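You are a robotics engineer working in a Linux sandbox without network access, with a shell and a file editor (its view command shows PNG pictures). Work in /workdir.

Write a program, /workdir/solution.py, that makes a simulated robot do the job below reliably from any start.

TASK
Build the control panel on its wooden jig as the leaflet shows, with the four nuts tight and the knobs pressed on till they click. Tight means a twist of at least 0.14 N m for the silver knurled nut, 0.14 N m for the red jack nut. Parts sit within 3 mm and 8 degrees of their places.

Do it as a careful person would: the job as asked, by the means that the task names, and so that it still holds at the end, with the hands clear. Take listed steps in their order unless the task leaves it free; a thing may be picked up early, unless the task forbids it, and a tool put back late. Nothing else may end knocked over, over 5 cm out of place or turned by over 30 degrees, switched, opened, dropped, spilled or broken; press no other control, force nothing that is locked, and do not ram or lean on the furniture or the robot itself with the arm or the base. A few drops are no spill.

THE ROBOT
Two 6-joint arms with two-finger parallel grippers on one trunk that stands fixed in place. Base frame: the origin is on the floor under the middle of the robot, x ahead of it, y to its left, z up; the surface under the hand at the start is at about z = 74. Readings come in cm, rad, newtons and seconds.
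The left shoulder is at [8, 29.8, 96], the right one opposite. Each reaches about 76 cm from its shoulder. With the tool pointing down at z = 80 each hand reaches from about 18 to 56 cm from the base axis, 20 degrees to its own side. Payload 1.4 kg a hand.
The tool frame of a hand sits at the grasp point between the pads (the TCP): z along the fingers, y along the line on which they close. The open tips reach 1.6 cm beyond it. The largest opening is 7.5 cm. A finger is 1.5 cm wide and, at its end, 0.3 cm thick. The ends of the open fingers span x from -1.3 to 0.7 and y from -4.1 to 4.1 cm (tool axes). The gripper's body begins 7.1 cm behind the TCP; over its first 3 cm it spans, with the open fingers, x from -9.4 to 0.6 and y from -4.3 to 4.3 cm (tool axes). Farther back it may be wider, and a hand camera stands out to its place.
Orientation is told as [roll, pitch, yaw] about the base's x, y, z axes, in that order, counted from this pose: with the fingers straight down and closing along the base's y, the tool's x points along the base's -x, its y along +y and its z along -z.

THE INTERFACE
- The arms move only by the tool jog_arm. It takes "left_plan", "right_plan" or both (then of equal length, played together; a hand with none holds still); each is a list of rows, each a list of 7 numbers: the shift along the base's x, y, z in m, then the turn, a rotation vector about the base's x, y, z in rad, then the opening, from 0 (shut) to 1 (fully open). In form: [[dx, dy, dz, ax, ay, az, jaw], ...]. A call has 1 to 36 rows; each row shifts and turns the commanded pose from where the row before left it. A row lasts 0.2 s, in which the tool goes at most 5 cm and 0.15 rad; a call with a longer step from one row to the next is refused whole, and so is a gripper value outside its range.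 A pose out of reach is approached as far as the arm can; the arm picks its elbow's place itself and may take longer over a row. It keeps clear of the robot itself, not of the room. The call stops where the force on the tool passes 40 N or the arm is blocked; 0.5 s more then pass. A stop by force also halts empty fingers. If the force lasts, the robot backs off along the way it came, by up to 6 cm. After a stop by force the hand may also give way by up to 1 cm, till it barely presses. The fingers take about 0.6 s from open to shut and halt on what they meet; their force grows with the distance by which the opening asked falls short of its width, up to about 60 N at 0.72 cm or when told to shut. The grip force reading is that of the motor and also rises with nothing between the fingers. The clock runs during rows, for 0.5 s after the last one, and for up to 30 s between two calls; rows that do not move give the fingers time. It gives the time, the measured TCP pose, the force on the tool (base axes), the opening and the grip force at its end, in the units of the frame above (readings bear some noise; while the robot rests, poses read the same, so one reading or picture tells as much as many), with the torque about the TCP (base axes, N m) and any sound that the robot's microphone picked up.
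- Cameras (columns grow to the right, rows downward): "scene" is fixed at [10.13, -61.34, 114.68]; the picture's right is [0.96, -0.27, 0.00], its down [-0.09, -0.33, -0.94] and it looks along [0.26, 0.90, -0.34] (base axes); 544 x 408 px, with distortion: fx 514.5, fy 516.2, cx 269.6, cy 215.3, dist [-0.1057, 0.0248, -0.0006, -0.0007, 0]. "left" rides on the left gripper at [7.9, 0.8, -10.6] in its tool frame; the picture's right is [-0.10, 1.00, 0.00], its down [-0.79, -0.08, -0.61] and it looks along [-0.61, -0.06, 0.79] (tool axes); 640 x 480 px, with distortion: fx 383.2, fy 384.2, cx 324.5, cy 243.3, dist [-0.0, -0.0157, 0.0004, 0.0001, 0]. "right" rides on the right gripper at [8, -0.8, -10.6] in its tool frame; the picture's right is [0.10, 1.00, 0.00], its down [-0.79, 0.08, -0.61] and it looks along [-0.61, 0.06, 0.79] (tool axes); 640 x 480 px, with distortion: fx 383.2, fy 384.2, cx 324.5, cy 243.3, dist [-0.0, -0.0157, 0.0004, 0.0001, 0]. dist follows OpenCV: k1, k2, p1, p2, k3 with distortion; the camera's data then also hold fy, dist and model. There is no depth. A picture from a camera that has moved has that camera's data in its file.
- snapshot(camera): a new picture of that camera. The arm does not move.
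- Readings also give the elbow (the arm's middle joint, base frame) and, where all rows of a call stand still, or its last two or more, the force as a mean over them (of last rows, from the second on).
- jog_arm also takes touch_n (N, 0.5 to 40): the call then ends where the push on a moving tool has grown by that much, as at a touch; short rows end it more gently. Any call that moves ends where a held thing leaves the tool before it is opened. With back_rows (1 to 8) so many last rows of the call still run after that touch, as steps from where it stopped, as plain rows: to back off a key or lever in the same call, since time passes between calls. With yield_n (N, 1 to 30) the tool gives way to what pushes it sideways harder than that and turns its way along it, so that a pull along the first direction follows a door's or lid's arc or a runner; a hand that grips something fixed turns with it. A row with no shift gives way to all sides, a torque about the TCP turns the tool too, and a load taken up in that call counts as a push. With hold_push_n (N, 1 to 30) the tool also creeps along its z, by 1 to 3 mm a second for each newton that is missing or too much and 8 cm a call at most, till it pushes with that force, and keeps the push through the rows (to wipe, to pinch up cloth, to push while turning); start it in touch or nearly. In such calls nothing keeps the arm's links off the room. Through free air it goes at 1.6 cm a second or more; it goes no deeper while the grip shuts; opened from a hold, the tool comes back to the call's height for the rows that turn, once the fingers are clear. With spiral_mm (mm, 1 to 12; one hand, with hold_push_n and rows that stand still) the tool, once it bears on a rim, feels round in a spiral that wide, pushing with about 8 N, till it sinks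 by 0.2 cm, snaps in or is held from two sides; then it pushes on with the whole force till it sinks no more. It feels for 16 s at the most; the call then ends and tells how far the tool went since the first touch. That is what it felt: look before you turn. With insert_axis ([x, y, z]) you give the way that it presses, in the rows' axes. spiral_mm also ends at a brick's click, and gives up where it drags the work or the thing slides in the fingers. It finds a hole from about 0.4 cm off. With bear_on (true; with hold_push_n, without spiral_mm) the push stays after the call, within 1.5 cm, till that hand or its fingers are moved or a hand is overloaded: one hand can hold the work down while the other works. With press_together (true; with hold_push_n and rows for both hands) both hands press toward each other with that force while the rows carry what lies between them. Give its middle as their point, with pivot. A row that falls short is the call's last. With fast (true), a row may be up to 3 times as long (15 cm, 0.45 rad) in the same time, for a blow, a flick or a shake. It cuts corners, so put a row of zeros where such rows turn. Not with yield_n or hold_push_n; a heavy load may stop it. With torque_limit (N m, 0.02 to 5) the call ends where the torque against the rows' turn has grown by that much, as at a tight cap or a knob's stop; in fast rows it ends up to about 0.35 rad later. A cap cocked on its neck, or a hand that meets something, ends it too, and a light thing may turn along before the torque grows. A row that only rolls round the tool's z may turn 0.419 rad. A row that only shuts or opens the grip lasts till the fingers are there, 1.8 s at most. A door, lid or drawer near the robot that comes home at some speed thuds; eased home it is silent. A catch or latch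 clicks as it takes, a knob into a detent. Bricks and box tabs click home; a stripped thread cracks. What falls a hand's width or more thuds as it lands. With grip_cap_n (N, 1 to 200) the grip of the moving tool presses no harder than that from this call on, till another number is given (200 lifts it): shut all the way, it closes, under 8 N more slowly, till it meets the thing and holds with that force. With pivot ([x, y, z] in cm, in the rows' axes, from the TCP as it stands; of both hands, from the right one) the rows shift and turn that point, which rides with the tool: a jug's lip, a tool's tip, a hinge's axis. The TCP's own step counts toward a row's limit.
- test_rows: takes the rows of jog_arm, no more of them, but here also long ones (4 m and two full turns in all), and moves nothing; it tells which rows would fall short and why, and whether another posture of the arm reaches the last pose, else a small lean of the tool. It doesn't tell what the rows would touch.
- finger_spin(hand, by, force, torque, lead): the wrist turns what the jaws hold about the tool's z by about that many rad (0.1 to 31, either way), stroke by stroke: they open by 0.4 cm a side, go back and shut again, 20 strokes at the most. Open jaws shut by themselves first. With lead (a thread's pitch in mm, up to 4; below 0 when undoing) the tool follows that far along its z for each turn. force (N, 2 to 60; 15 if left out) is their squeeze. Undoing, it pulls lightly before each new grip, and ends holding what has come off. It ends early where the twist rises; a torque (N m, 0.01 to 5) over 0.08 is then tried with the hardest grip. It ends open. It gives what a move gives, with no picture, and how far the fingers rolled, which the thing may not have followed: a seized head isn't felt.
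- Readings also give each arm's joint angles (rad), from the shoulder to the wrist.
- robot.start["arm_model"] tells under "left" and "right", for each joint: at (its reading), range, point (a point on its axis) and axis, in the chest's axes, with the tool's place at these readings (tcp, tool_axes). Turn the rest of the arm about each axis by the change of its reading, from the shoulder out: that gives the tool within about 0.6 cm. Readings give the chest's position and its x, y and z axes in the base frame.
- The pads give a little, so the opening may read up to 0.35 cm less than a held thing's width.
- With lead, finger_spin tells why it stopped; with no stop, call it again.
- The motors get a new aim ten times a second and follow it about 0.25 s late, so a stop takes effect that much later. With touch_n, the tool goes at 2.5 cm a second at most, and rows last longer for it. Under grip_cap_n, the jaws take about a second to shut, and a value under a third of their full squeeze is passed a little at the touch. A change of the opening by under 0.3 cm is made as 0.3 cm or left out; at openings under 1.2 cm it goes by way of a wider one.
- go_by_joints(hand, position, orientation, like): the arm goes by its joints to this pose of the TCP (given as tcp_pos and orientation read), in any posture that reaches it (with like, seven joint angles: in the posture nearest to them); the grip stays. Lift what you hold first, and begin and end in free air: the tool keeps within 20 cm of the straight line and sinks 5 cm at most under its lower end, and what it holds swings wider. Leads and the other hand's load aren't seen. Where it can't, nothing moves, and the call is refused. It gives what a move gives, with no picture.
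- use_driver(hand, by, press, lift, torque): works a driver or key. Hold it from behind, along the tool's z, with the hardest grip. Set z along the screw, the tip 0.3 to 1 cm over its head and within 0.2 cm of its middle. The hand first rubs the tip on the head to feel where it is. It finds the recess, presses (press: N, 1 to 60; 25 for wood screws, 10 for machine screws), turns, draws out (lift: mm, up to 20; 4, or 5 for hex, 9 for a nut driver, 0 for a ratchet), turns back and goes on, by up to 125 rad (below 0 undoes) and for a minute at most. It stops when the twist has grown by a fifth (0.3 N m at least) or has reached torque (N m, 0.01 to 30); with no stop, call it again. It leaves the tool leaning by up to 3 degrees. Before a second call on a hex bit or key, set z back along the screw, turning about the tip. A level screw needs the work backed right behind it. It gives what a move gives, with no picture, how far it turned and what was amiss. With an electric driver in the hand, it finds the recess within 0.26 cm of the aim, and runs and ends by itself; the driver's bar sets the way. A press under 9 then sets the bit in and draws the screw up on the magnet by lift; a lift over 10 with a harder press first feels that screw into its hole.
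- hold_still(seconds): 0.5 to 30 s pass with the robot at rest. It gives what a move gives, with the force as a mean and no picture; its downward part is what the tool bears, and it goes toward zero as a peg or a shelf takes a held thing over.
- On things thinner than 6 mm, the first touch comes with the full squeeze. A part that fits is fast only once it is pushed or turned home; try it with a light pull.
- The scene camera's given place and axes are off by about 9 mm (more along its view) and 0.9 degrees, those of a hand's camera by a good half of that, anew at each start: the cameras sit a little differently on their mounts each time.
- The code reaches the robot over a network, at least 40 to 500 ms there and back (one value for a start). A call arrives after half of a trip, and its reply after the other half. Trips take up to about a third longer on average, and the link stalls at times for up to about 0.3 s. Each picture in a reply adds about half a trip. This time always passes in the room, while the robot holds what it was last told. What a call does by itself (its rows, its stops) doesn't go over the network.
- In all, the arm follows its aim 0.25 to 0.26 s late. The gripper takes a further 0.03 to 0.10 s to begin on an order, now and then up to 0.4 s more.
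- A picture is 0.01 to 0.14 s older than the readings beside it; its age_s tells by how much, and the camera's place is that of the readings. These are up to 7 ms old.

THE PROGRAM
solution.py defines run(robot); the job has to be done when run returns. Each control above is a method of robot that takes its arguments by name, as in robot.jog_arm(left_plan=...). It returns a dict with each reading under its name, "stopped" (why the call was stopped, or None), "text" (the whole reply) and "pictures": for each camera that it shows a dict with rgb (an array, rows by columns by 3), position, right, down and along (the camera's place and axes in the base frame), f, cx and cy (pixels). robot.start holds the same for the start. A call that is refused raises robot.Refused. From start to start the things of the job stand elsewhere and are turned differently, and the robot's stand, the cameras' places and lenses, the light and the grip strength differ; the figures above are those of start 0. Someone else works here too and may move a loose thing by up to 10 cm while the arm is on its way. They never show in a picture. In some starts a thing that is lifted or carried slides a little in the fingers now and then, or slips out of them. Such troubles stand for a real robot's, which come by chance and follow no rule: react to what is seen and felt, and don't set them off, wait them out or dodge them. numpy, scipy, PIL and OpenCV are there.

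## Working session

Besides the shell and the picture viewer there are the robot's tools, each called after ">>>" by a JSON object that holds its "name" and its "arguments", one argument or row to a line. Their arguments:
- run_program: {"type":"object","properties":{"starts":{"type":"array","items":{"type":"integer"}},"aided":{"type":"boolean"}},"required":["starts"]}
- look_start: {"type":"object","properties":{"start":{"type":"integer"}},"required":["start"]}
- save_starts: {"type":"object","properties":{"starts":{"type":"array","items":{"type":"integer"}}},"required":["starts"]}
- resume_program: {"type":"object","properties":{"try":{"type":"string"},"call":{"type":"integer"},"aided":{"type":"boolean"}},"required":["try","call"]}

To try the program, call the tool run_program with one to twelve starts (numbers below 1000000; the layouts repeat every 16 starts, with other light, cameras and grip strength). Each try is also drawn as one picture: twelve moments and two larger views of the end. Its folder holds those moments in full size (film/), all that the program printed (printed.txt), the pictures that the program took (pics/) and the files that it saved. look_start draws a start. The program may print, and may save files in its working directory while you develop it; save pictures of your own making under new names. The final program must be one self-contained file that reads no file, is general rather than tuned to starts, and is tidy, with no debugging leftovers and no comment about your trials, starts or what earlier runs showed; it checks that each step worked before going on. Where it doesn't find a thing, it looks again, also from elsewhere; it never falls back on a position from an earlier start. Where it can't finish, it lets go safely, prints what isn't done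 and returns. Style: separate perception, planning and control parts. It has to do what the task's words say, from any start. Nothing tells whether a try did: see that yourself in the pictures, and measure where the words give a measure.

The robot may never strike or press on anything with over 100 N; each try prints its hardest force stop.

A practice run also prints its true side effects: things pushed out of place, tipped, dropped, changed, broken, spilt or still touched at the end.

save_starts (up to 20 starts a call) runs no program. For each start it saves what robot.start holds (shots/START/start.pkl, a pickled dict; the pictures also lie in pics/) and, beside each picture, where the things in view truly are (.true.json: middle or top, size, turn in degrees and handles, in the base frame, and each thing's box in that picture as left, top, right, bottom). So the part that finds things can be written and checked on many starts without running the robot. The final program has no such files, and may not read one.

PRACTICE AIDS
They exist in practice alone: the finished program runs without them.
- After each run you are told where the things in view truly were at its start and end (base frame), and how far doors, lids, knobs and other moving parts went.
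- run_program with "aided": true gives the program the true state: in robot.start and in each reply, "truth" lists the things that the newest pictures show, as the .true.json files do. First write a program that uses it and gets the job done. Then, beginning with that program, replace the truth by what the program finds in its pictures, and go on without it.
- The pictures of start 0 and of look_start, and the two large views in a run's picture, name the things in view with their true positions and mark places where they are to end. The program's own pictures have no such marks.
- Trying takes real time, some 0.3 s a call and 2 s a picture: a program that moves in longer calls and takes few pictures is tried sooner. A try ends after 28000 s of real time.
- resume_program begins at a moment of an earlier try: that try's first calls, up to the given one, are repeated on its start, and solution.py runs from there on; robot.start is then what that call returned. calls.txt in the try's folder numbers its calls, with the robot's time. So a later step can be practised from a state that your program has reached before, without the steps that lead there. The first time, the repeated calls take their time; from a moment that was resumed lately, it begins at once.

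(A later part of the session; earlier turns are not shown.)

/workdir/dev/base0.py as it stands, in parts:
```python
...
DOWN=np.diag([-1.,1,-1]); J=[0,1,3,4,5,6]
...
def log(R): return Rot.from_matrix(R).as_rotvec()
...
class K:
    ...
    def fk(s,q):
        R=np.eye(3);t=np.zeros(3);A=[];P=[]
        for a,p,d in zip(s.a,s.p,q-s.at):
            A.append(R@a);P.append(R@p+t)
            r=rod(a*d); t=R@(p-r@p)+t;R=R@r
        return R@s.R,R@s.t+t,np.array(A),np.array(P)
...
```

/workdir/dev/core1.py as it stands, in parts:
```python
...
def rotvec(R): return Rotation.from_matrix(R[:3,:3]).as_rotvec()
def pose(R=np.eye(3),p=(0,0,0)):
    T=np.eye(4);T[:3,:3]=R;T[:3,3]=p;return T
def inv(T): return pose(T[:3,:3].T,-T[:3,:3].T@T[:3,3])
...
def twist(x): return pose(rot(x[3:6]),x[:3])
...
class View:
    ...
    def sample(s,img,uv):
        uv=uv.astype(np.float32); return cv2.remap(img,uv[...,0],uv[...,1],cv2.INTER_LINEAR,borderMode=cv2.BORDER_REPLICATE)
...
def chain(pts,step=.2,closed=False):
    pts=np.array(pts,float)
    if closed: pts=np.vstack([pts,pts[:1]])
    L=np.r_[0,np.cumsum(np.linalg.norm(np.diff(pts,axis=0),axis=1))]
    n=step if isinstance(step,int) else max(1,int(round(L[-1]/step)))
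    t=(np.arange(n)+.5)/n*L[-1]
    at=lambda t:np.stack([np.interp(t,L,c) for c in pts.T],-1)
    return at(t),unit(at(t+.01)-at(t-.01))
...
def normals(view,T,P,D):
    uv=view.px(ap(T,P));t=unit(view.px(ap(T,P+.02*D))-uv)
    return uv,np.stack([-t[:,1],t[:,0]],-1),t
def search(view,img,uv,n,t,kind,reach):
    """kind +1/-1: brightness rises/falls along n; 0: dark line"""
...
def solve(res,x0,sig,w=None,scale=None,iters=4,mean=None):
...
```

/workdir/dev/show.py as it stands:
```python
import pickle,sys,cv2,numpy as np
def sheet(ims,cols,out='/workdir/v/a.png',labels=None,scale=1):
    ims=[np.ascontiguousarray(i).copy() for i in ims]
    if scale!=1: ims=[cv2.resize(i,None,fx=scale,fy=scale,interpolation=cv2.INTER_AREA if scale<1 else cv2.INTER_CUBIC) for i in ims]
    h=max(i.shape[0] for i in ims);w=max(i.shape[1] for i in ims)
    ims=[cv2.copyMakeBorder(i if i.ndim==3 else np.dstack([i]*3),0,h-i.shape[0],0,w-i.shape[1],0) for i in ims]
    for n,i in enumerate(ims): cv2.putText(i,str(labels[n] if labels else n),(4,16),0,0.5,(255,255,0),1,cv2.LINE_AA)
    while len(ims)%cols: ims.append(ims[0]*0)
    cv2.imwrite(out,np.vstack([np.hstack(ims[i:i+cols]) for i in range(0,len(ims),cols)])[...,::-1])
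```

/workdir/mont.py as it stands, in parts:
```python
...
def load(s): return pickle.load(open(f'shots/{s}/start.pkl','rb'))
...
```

View /workdir/v/a.png

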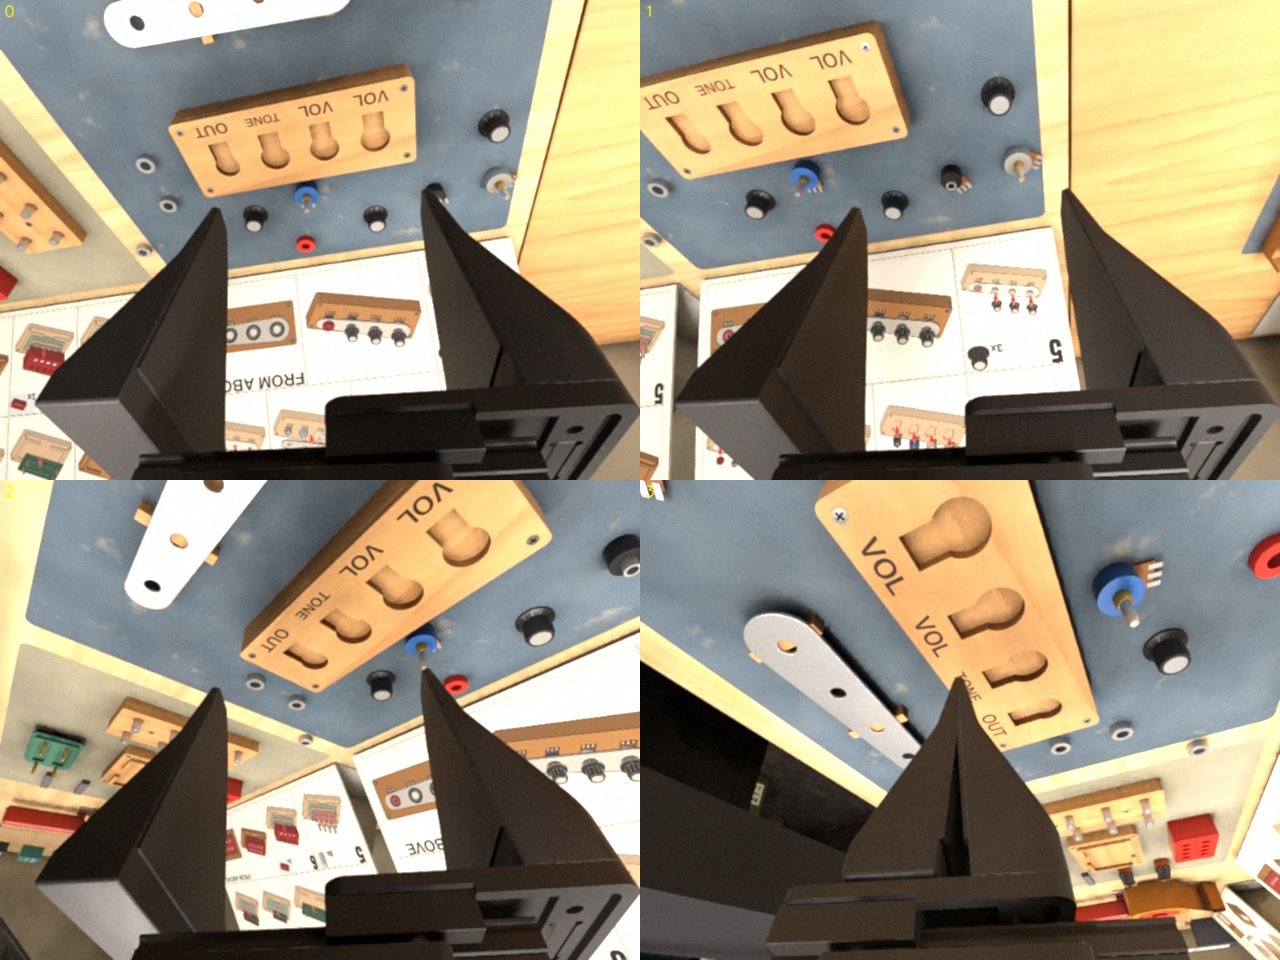

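```bash
cd /workdir/dev; python -c "
from base0 import *
from show import *
np.set_printoptions(precision=3,suppress=True,linewidth=200)
for s in (0,5):
  st=pickle.load(open(f'../shots/{s}/start.pkl','rb'))
  for side in ('left','right'):
    k=K(st['arm_model'][side])
    R,p,A,P=k.fk(np.array([0,0,0,0,np.pi/2,0]))
    print(side,'A',A.tolist() and A.round(3).tolist(),'\nP',P.round(2).tolist(),'\n',R.round(3).tolist(),p, k.lim.tolist() if s==0 else '')
D=pickle.load(open('../runs/004_start1/log.pkl','rb'));L=D['log']
sheet([L[i]['pic']['rgb'] for i in (52,55,57,60)],2)
print(L[52]['text'])
"; sed -n 1,12p ../runs/004_start1/calls.txt | cut -c1-250
```

```text
left A [[0.0, 0.0, -1.0], [0.0, 1.0, 0.0], [0.0, 1.0, 0.0], [0.0, 1.0, 0.0], [-1.0, 0.0, -0.0], [0.0, 0.0, -1.0]] 
P [[6.0, 30.0, 91.91], [8.0, 30.0, 96.0], [8.0, 29.99, 122.4], [2.0, 30.0, 146.89], [-1.96, 30.0, 154.3], [1.99, 30.0, 157.82]] 
 [[1.0, -0.0, -0.0], [0.0, 1.0, -0.0], [0.0, 0.0, 1.0]] [  6.39   29.997 170.929] [[-2.58309, 3.01942], [-1.53589, 2.05949], [0.03491, 3.05433], [-1.53589, 1.53589], [0.03491, 3.10669], [-2.05949, 2.05949]]
right A [[0.0, 0.0, 1.0], [-0.0, 1.0, 0.0], [-0.0, 1.0, 0.0], [-0.0, 1.0, 0.0], [1.0, 0.0, 0.0], [0.0, 0.0, 1.0]] 
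P [[6.0, -30.0, 91.91], [7.99, -30.0, 96.0], [8.0, -30.0, 122.4], [1.99, -30.0, 146.9], [-1.97, -30.0, 154.3], [1.98, -30.0, 157.83]] 
 [[1.0, -0.0, 0.0], [0.0, 1.0, 0.0], [-0.0, -0.0, 1.0]] [  6.384 -29.999 170.932] [[-2.58309, 3.01942], [-1.53589, 2.05949], [0.03491, 3.05433], [-1.53589, 1.53589], [0.03491, 3.10669], [-2.05949, 2.05949]]
left A [[0.0, 0.0, -1.0], [0.0, 1.0, 0.0], [0.0, 1.0, -0.0], [0.0, 1.0, 0.0], [-1.0, 0.0, 0.0], [-0.0, -0.0, -1.0]] 
P [[6.0, 30.0, 91.91], [8.0, 30.0, 96.0], [8.0, 29.99, 122.4], [2.0, 30.0, 146.89], [-1.95, 30.0, 154.29], [2.0, 30.01, 157.82]] 
 [[1.0, 0.0, 0.0], [-0.0, 1.0, 0.0], [-0.0, -0.0, 1.0]] [  6.409  30.    170.923] 
right A [[0.0, 0.0, 1.0], [-0.0, 1.0, 0.0], [-0.0, 1.0, -0.0], [-0.0, 1.0, -0.0], [1.0, 0.0, -0.0], [0.0, 0.0, 1.0]] 
P [[6.0, -30.0, 91.91], [8.0, -30.0, 96.0], [8.0, -30.0, 122.4], [2.01, -30.0, 146.9], [-1.94, -30.0, 154.3], [2.0, -30.0, 157.83]] 
 [[1.0, -0.0, 0.0], [0.0, 1.0, -0.0], [-0.0, 0.0, 1.0]] [  6.41  -29.999 170.929] 
time: 248.6
left_tcp_pos: [36.01, 8.02, 89.95]
left_orientation: [-0.003, -0.005, -0.002]
left_contact_force: [0.2, -0.7, -0.1]
left_mean force: [0.35, -0.38, -0.1]
left_wrist_torque: [-0.02, 0.02, -0.01]
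left_opening: 7.49
left_finger_force: 0.0
left_joint angles: [0.569, 0.553, 0.0, 1.435, 1.147, 1.571, 0.565]
left_elbow: [19.4, 21.49, 118.5]
right_tcp_pos: [36.02, -8.97, 89.95]
right_orientation: [0.002, -0.522, 1.573]
right_contact_force: [1.2, -0.1, -0.7]
right_mean force: [0.59, 0.41, 0.14]
right_wrist_torque: [-0.01, 0.02, -0.02]
right_opening: 7.46
right_finger_force: 0.1
right_joint angles: [0.503, 0.246, 0.0, 1.883, 0.745, 1.117, -1.009]
right_elbow: [13.38, -25.9, 121.59]
left joints allow a turn about the tool's z of: [2.793, -1.396]
chest position: [-0.02, 0.0, 96.01]
chest axes: [[1.0, 0.0, 0.0], [0.0, 1.0, 0.0], [0.0, 0.0, 1.0]]
1 1.1 s hold_still
2 3.8 s jog_arm
3 4.7 s jog_arm
4 5.9 s hold_still
5 6.8 s jog_arm
6 7.7 s jog_arm
7 8.9 s hold_still
8 12.4 s jog_arm
9 13.3 s jog_arm
10 13.5 s snapshot
11 15.1 s jog_arm
12 16.0 s jog_arm
```

View /workdir/v/a.png

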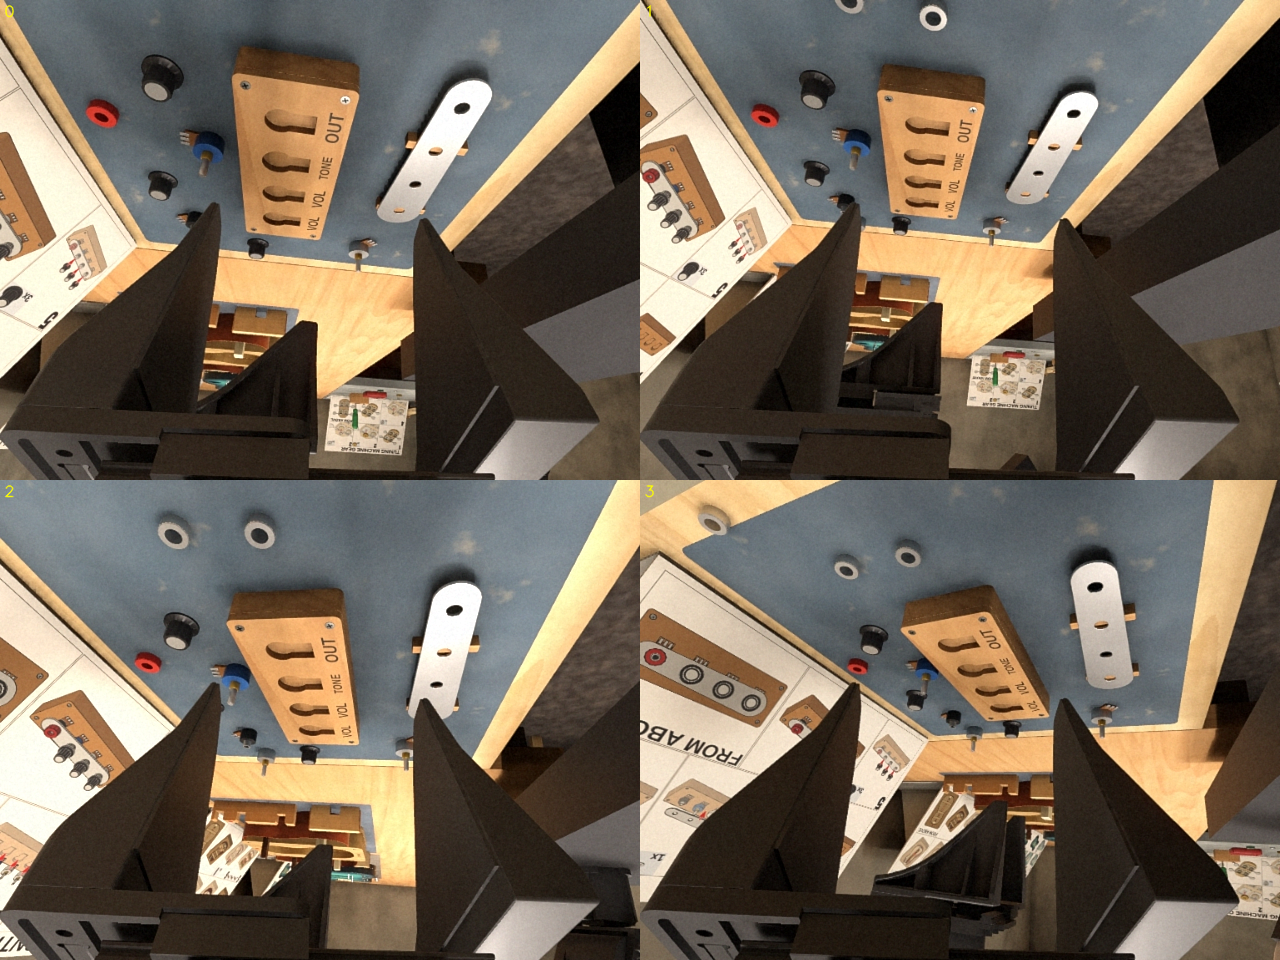

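```bash
cd /workdir/dev; cat > fing1.py <<'EOF'
from core1 import *
from show import *
from base0 import DOWN
np.set_printoptions(precision=3,suppress=True,linewidth=200)
def mount(side):
    s=1 if side=='left' else -1
    R=Rotation.from_matrix(np.array([[-.10*s,1,0],[-.79,-.08*s,-.61],[-.61,-.06*s,.79]]).T).as_matrix()
    return pose(R,(7.95,.78*s,-10.64 if s>0 else -10.77))
CAM=[]
for run in ['004_start1','004_start14','004_start7']:
    L=pickle.load(open(f'../runs/{run}/log.pkl','rb'))['log']
    for side in('left','right'):
        D=[d for d in L if d['side']==side and d['tag']!='side']
        Tr=[pose(Rotation.from_euler('xyz',d[side+'_orientation']).as_matrix()@DOWN,d[side+'_tcp_pos']) for d in D]
        Ms=[inv(t)@View(d['pic']).nominal for t,d in zip(Tr,D)];Mn=pose(Rotation.from_matrix([m[:3,:3] for m in Ms]).mean().as_matrix(),np.mean([m[:3,3] for m in Ms],0))
        O=[d for d in D if d[side+'_opening']>7.3]
        v=View(dict(O[0]['pic'],rgb=np.mean([d['pic']['rgb'] for d in O],0)));v.o=7.5
        vs=[v]
        for d in D:
            if d[side+'_opening']<7.3: w=View(d['pic']);w.o=d[side+'_opening'];vs.append(w)
        CAM.append((run,side,Mn,vs))
if __name__=='__main__':
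  for c in CAM: print(c[0],c[1],c[2][:3,3],np.degrees(rotvec(c[2])),[v.o for v in c[3]])
  ims=[]
  for c in CAM[:2]:
    v=c[3][0].rgb
    for u in (215,425): ims.append(np.clip(v[170:290,u-60:u+60]*1.3,0,255).astype(np.uint8))
  for k in (1,2,3,4):
    v=CAM[0][3][k].rgb;ims.append(np.clip(v[170:290,260:380]*1.3,0,255).astype(np.uint8))
  sheet(ims,4,scale=2.6)
EOF
python fing1.py
```

```text
004_start1 left [  7.946   0.717 -10.626] [-28.386 -31.381  91.742] [7.5, 4.51, 2.59, 1.5, 0.0]
004_start1 right [  7.921  -0.793 -10.764] [-30.535 -27.668  81.096] [7.5, 4.51, 2.59, 1.5, 0.0]
004_start14 left [  8.002   0.725 -10.64 ] [-28.457 -31.332  91.709] [7.5, 4.49, 2.61, 1.51, 0.0]
004_start14 right [  7.906  -0.793 -10.789] [-30.589 -27.695  81.032] [7.5, 4.49, 2.61, 1.51, 0.0]
004_start7 left [  7.972   0.839 -10.636] [-28.411 -31.337  91.703] [7.5, 4.5, 2.6, 1.51, 0.0]
004_start7 right [  7.944  -0.778 -10.767] [-30.526 -27.668  81.061] [7.5, 4.5, 2.6, 1.51, 0.0]
```

View /workdir/v/a.png

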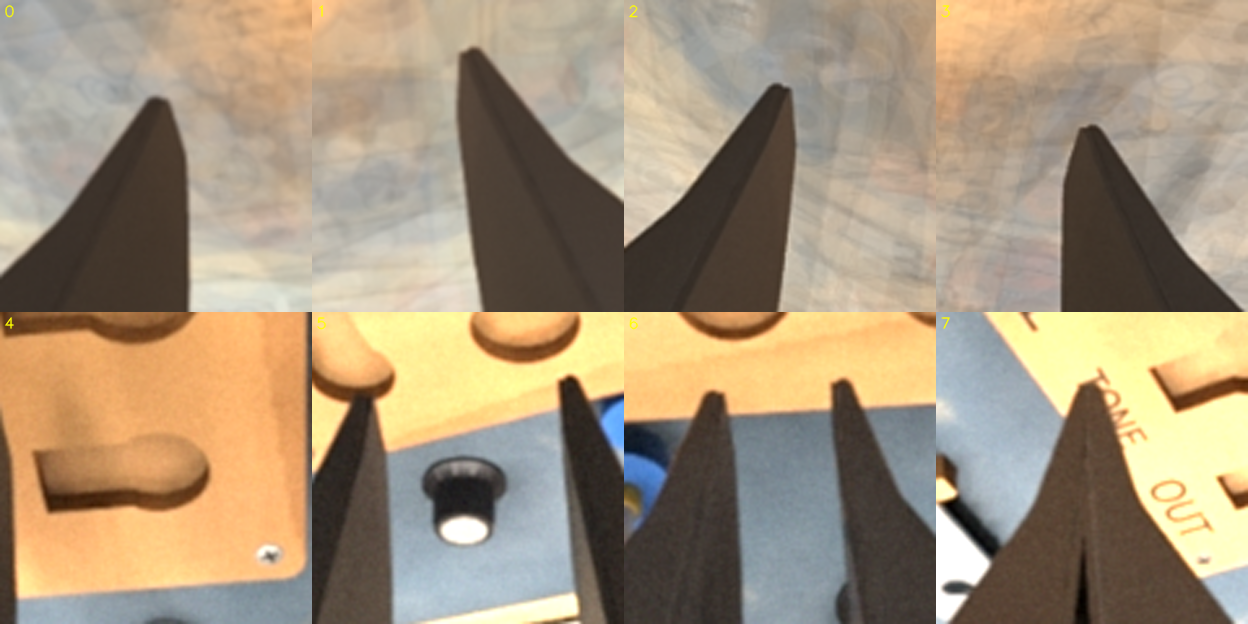

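```bash
cd /workdir/dev; cat > fing2.py <<'EOF'
from fing1 import *
import glob
for s in range(16):
    st=pickle.load(open(f'../shots/{s}/start.pkl','rb'))
    for k,side in enumerate(('left','right')):
        v=View(st['pictures'][side]);v.o=7.5;CAM.append((s,side,CAM[k][2],[v]))
# inner: (x,z) knots in plane y=o/2+y0 ; outer: (t,z) in plane x=.6
def model(p,o):
    xi=p[:4];zi=[1.6,p[4],-1.5,-3.5];t=p[5:9];zo=[1.6,p[9],-2.2,-3.5];y0=p[10]
    P=[];D=[];Kd=[];G=[]
    for s in(1,-1):
        segs=[([(.6,y0+.05,1.6),(.6,y0+t[0]-.05,1.6)],3,0)]
        segs+=[([(.55,y0,1.6),(xi[0],y0,1.6)][::-1],6,1)]
        segs+=[([(xi[i+1],y0,zi[i+1]),(xi[i],y0,zi[i])],12,1) for i in range(3)]
        segs+=[([(.6,y0+t[i],zo[i]),(.6,y0+t[i+1],zo[i+1])],16,2) for i in range(3)]
        for pts,n,g in segs:
            a,b=chain((np.array(pts)+[0,o/2,0])*[1,s,1],n);P.append(a);D.append(b);Kd+=[-s]*n;G+=[g+3*(s<0)]*n
    return np.vstack(P),np.vstack(D),np.array(Kd,float),np.array(G)
p=np.array([-.1,-1.3,-2.4,-3.6,0,.25,1.,1.8,2.6,-1.,0.05])
def coarse(v,M):
    P,D,Kd,G=model(p,7.5);uv,n,t=normals(v,inv(M),P,D);out=[]
    img=cv2.GaussianBlur(np.log(v.rgb.max(2)+20),(0,0),1.5)
    d=np.stack(np.meshgrid(np.arange(-46,47,1.5),np.arange(-46,47,1.5)),-1).reshape(-1,1,2)
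    tg=uv.copy()
    for m in(G<3,G>=3):
        w=np.where(P[m,2]>0,3,1)
        e=(v.sample(img,uv[m]+d+4*n[m]*Kd[m,None])-v.sample(img,uv[m]+d-4*n[m]*Kd[m,None])).clip(-.7,.7)
        tg[m]+=d[(e*w).sum(1).argmax()]
    m=P[:,2]>.5
    return solve(lambda x:(v.px(ap(inv(twist(x)@M),P[m]))-tg[m]).ravel()/4,np.zeros(6),[.5]*3+[.008]*3)[0]
X=[coarse(c[3][0],c[2]) for c in CAM]
for reach in (10,6,4,3,2,2):
    obs=[]
    for c,x in zip(CAM,X):
        o=[]
        for v in c[3]:
            if v.o<1:continue
            P,D,Kd,G=model(p,v.o);uv,n,t=normals(v,inv(twist(x)@c[2]),P,D)
            off,st=search(v,v.lum,uv,n,t,Kd,reach);w=np.clip(st/30,0,1)**2*(st>8)*((G%3!=1)|(v.o>4)|(P[:,2]>1.59)*0)*np.where(G%3==0,4,1)*((v.o>2)|(G%3!=1))
            o.append((v,uv+off[:,None]*n,n,w))
        obs.append(o)
    def r1(c,o,x,mod): return np.concatenate([((v.px(ap(inv(twist(x)@c[2]),mod[v.o][0]))-tg)*n).sum(1) for v,tg,n,w in o])
    OS={v.o for c in CAM for v in c[3]};cache={}
    def res(y):
        k=y[:11].tobytes()
        if k not in cache: cache[k]={o:model(y[:11],o) for o in OS}
        out=[]
        for i,(c,o) in enumerate(zip(CAM,obs)):
            kk=(k,i,y[11+6*i:17+6*i].tobytes())
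            if kk not in cache: cache[kk]=r1(c,o,y[11+6*i:17+6*i],cache[k])
            out.append(cache[kk])
        return np.concatenate(out)*3
    y,H=solve(res,np.r_[p,np.ravel(X)],np.r_[[.3]*11,([.4]*3+[.006]*3)*len(CAM)],np.concatenate([a[-1] for o in obs for a in o])*.3,scale=reach*1.2,iters=2,mean=np.r_[p,np.zeros(6*len(CAM))])
    p=y[:11];X=y[11:].reshape(-1,6);print(reach,p,np.median(np.abs(res(y)))/3)
for k in(0,1):
    C=np.array([np.r_[(twist(x)@c[2])[:3,3]-c[2][:3,3],np.degrees(x[3:])] for x,c in zip(X,CAM)])[k::2]
    print(C[:3]);print('mean',C.mean(0),'std',C.std(0))
ims=[]
for i in(0,1,6,9):
    v=CAM[i][3][0];im=cv2.resize(v.rgb[160:340,130:520].astype(np.uint8),None,fx=2,fy=2)
    for u in v.px(ap(inv(twist(X[i])@CAM[i][2]),model(p,7.5)[0])): cv2.circle(im,tuple(np.round(((u-[130,160])*2+.5)*16).astype(int)),12,(0,255,0),-1,cv2.LINE_AA,4)
    ims.append(im)
sheet(ims,2)
EOF
time python fing2.py
```

```text
10 [-0.473 -1.808 -2.907 -4.188  0.213  0.255  0.747  1.046  2.168 -1.201  0.022] 0.40552243772893076
6 [-0.552 -1.815 -2.954 -4.302  0.236  0.256  0.719  1.128  1.444 -1.16   0.042] 0.24677202931649056
4 [-0.549 -1.804 -2.92  -4.267  0.226  0.258  0.728  1.155  1.655 -1.127  0.029] 0.19520024000361236
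3 [-0.535 -1.789 -2.9   -4.266  0.22   0.26   0.736  1.175  1.71  -1.121  0.022] 0.15657588283477405
2 [-0.519 -1.764 -2.89  -4.283  0.225  0.264  0.742  1.19   1.729 -1.109  0.014] 0.1323867566960868
2 [-0.516 -1.753 -2.889 -4.286  0.236  0.265  0.743  1.192  1.731 -1.108  0.013] 0.13136126356301958
[[-0.114  0.319  0.006  0.171  0.131  0.42 ]
 [-0.383 -0.116  0.128  0.631  0.826  0.031]
 [ 0.509 -0.07  -0.819 -0.13   0.02   0.213]]
mean [-0.022  0.092 -0.158  0.082  0.316  0.026] std [0.317 0.315 0.407 0.251 0.292 0.247]
[[ 0.398  0.11   0.348 -0.434 -0.024  0.273]
 [ 0.506  0.382  0.009  0.05  -0.137  0.402]
 [-0.618  0.639  0.077  0.393 -0.211  0.416]]
mean [-0.036 -0.014  0.129 -0.178  0.075 -0.041] std [0.436 0.316 0.302 0.287 0.267 0.335]
real	0m4.489s
user	0m6.141s
sys	0m0.396s
```

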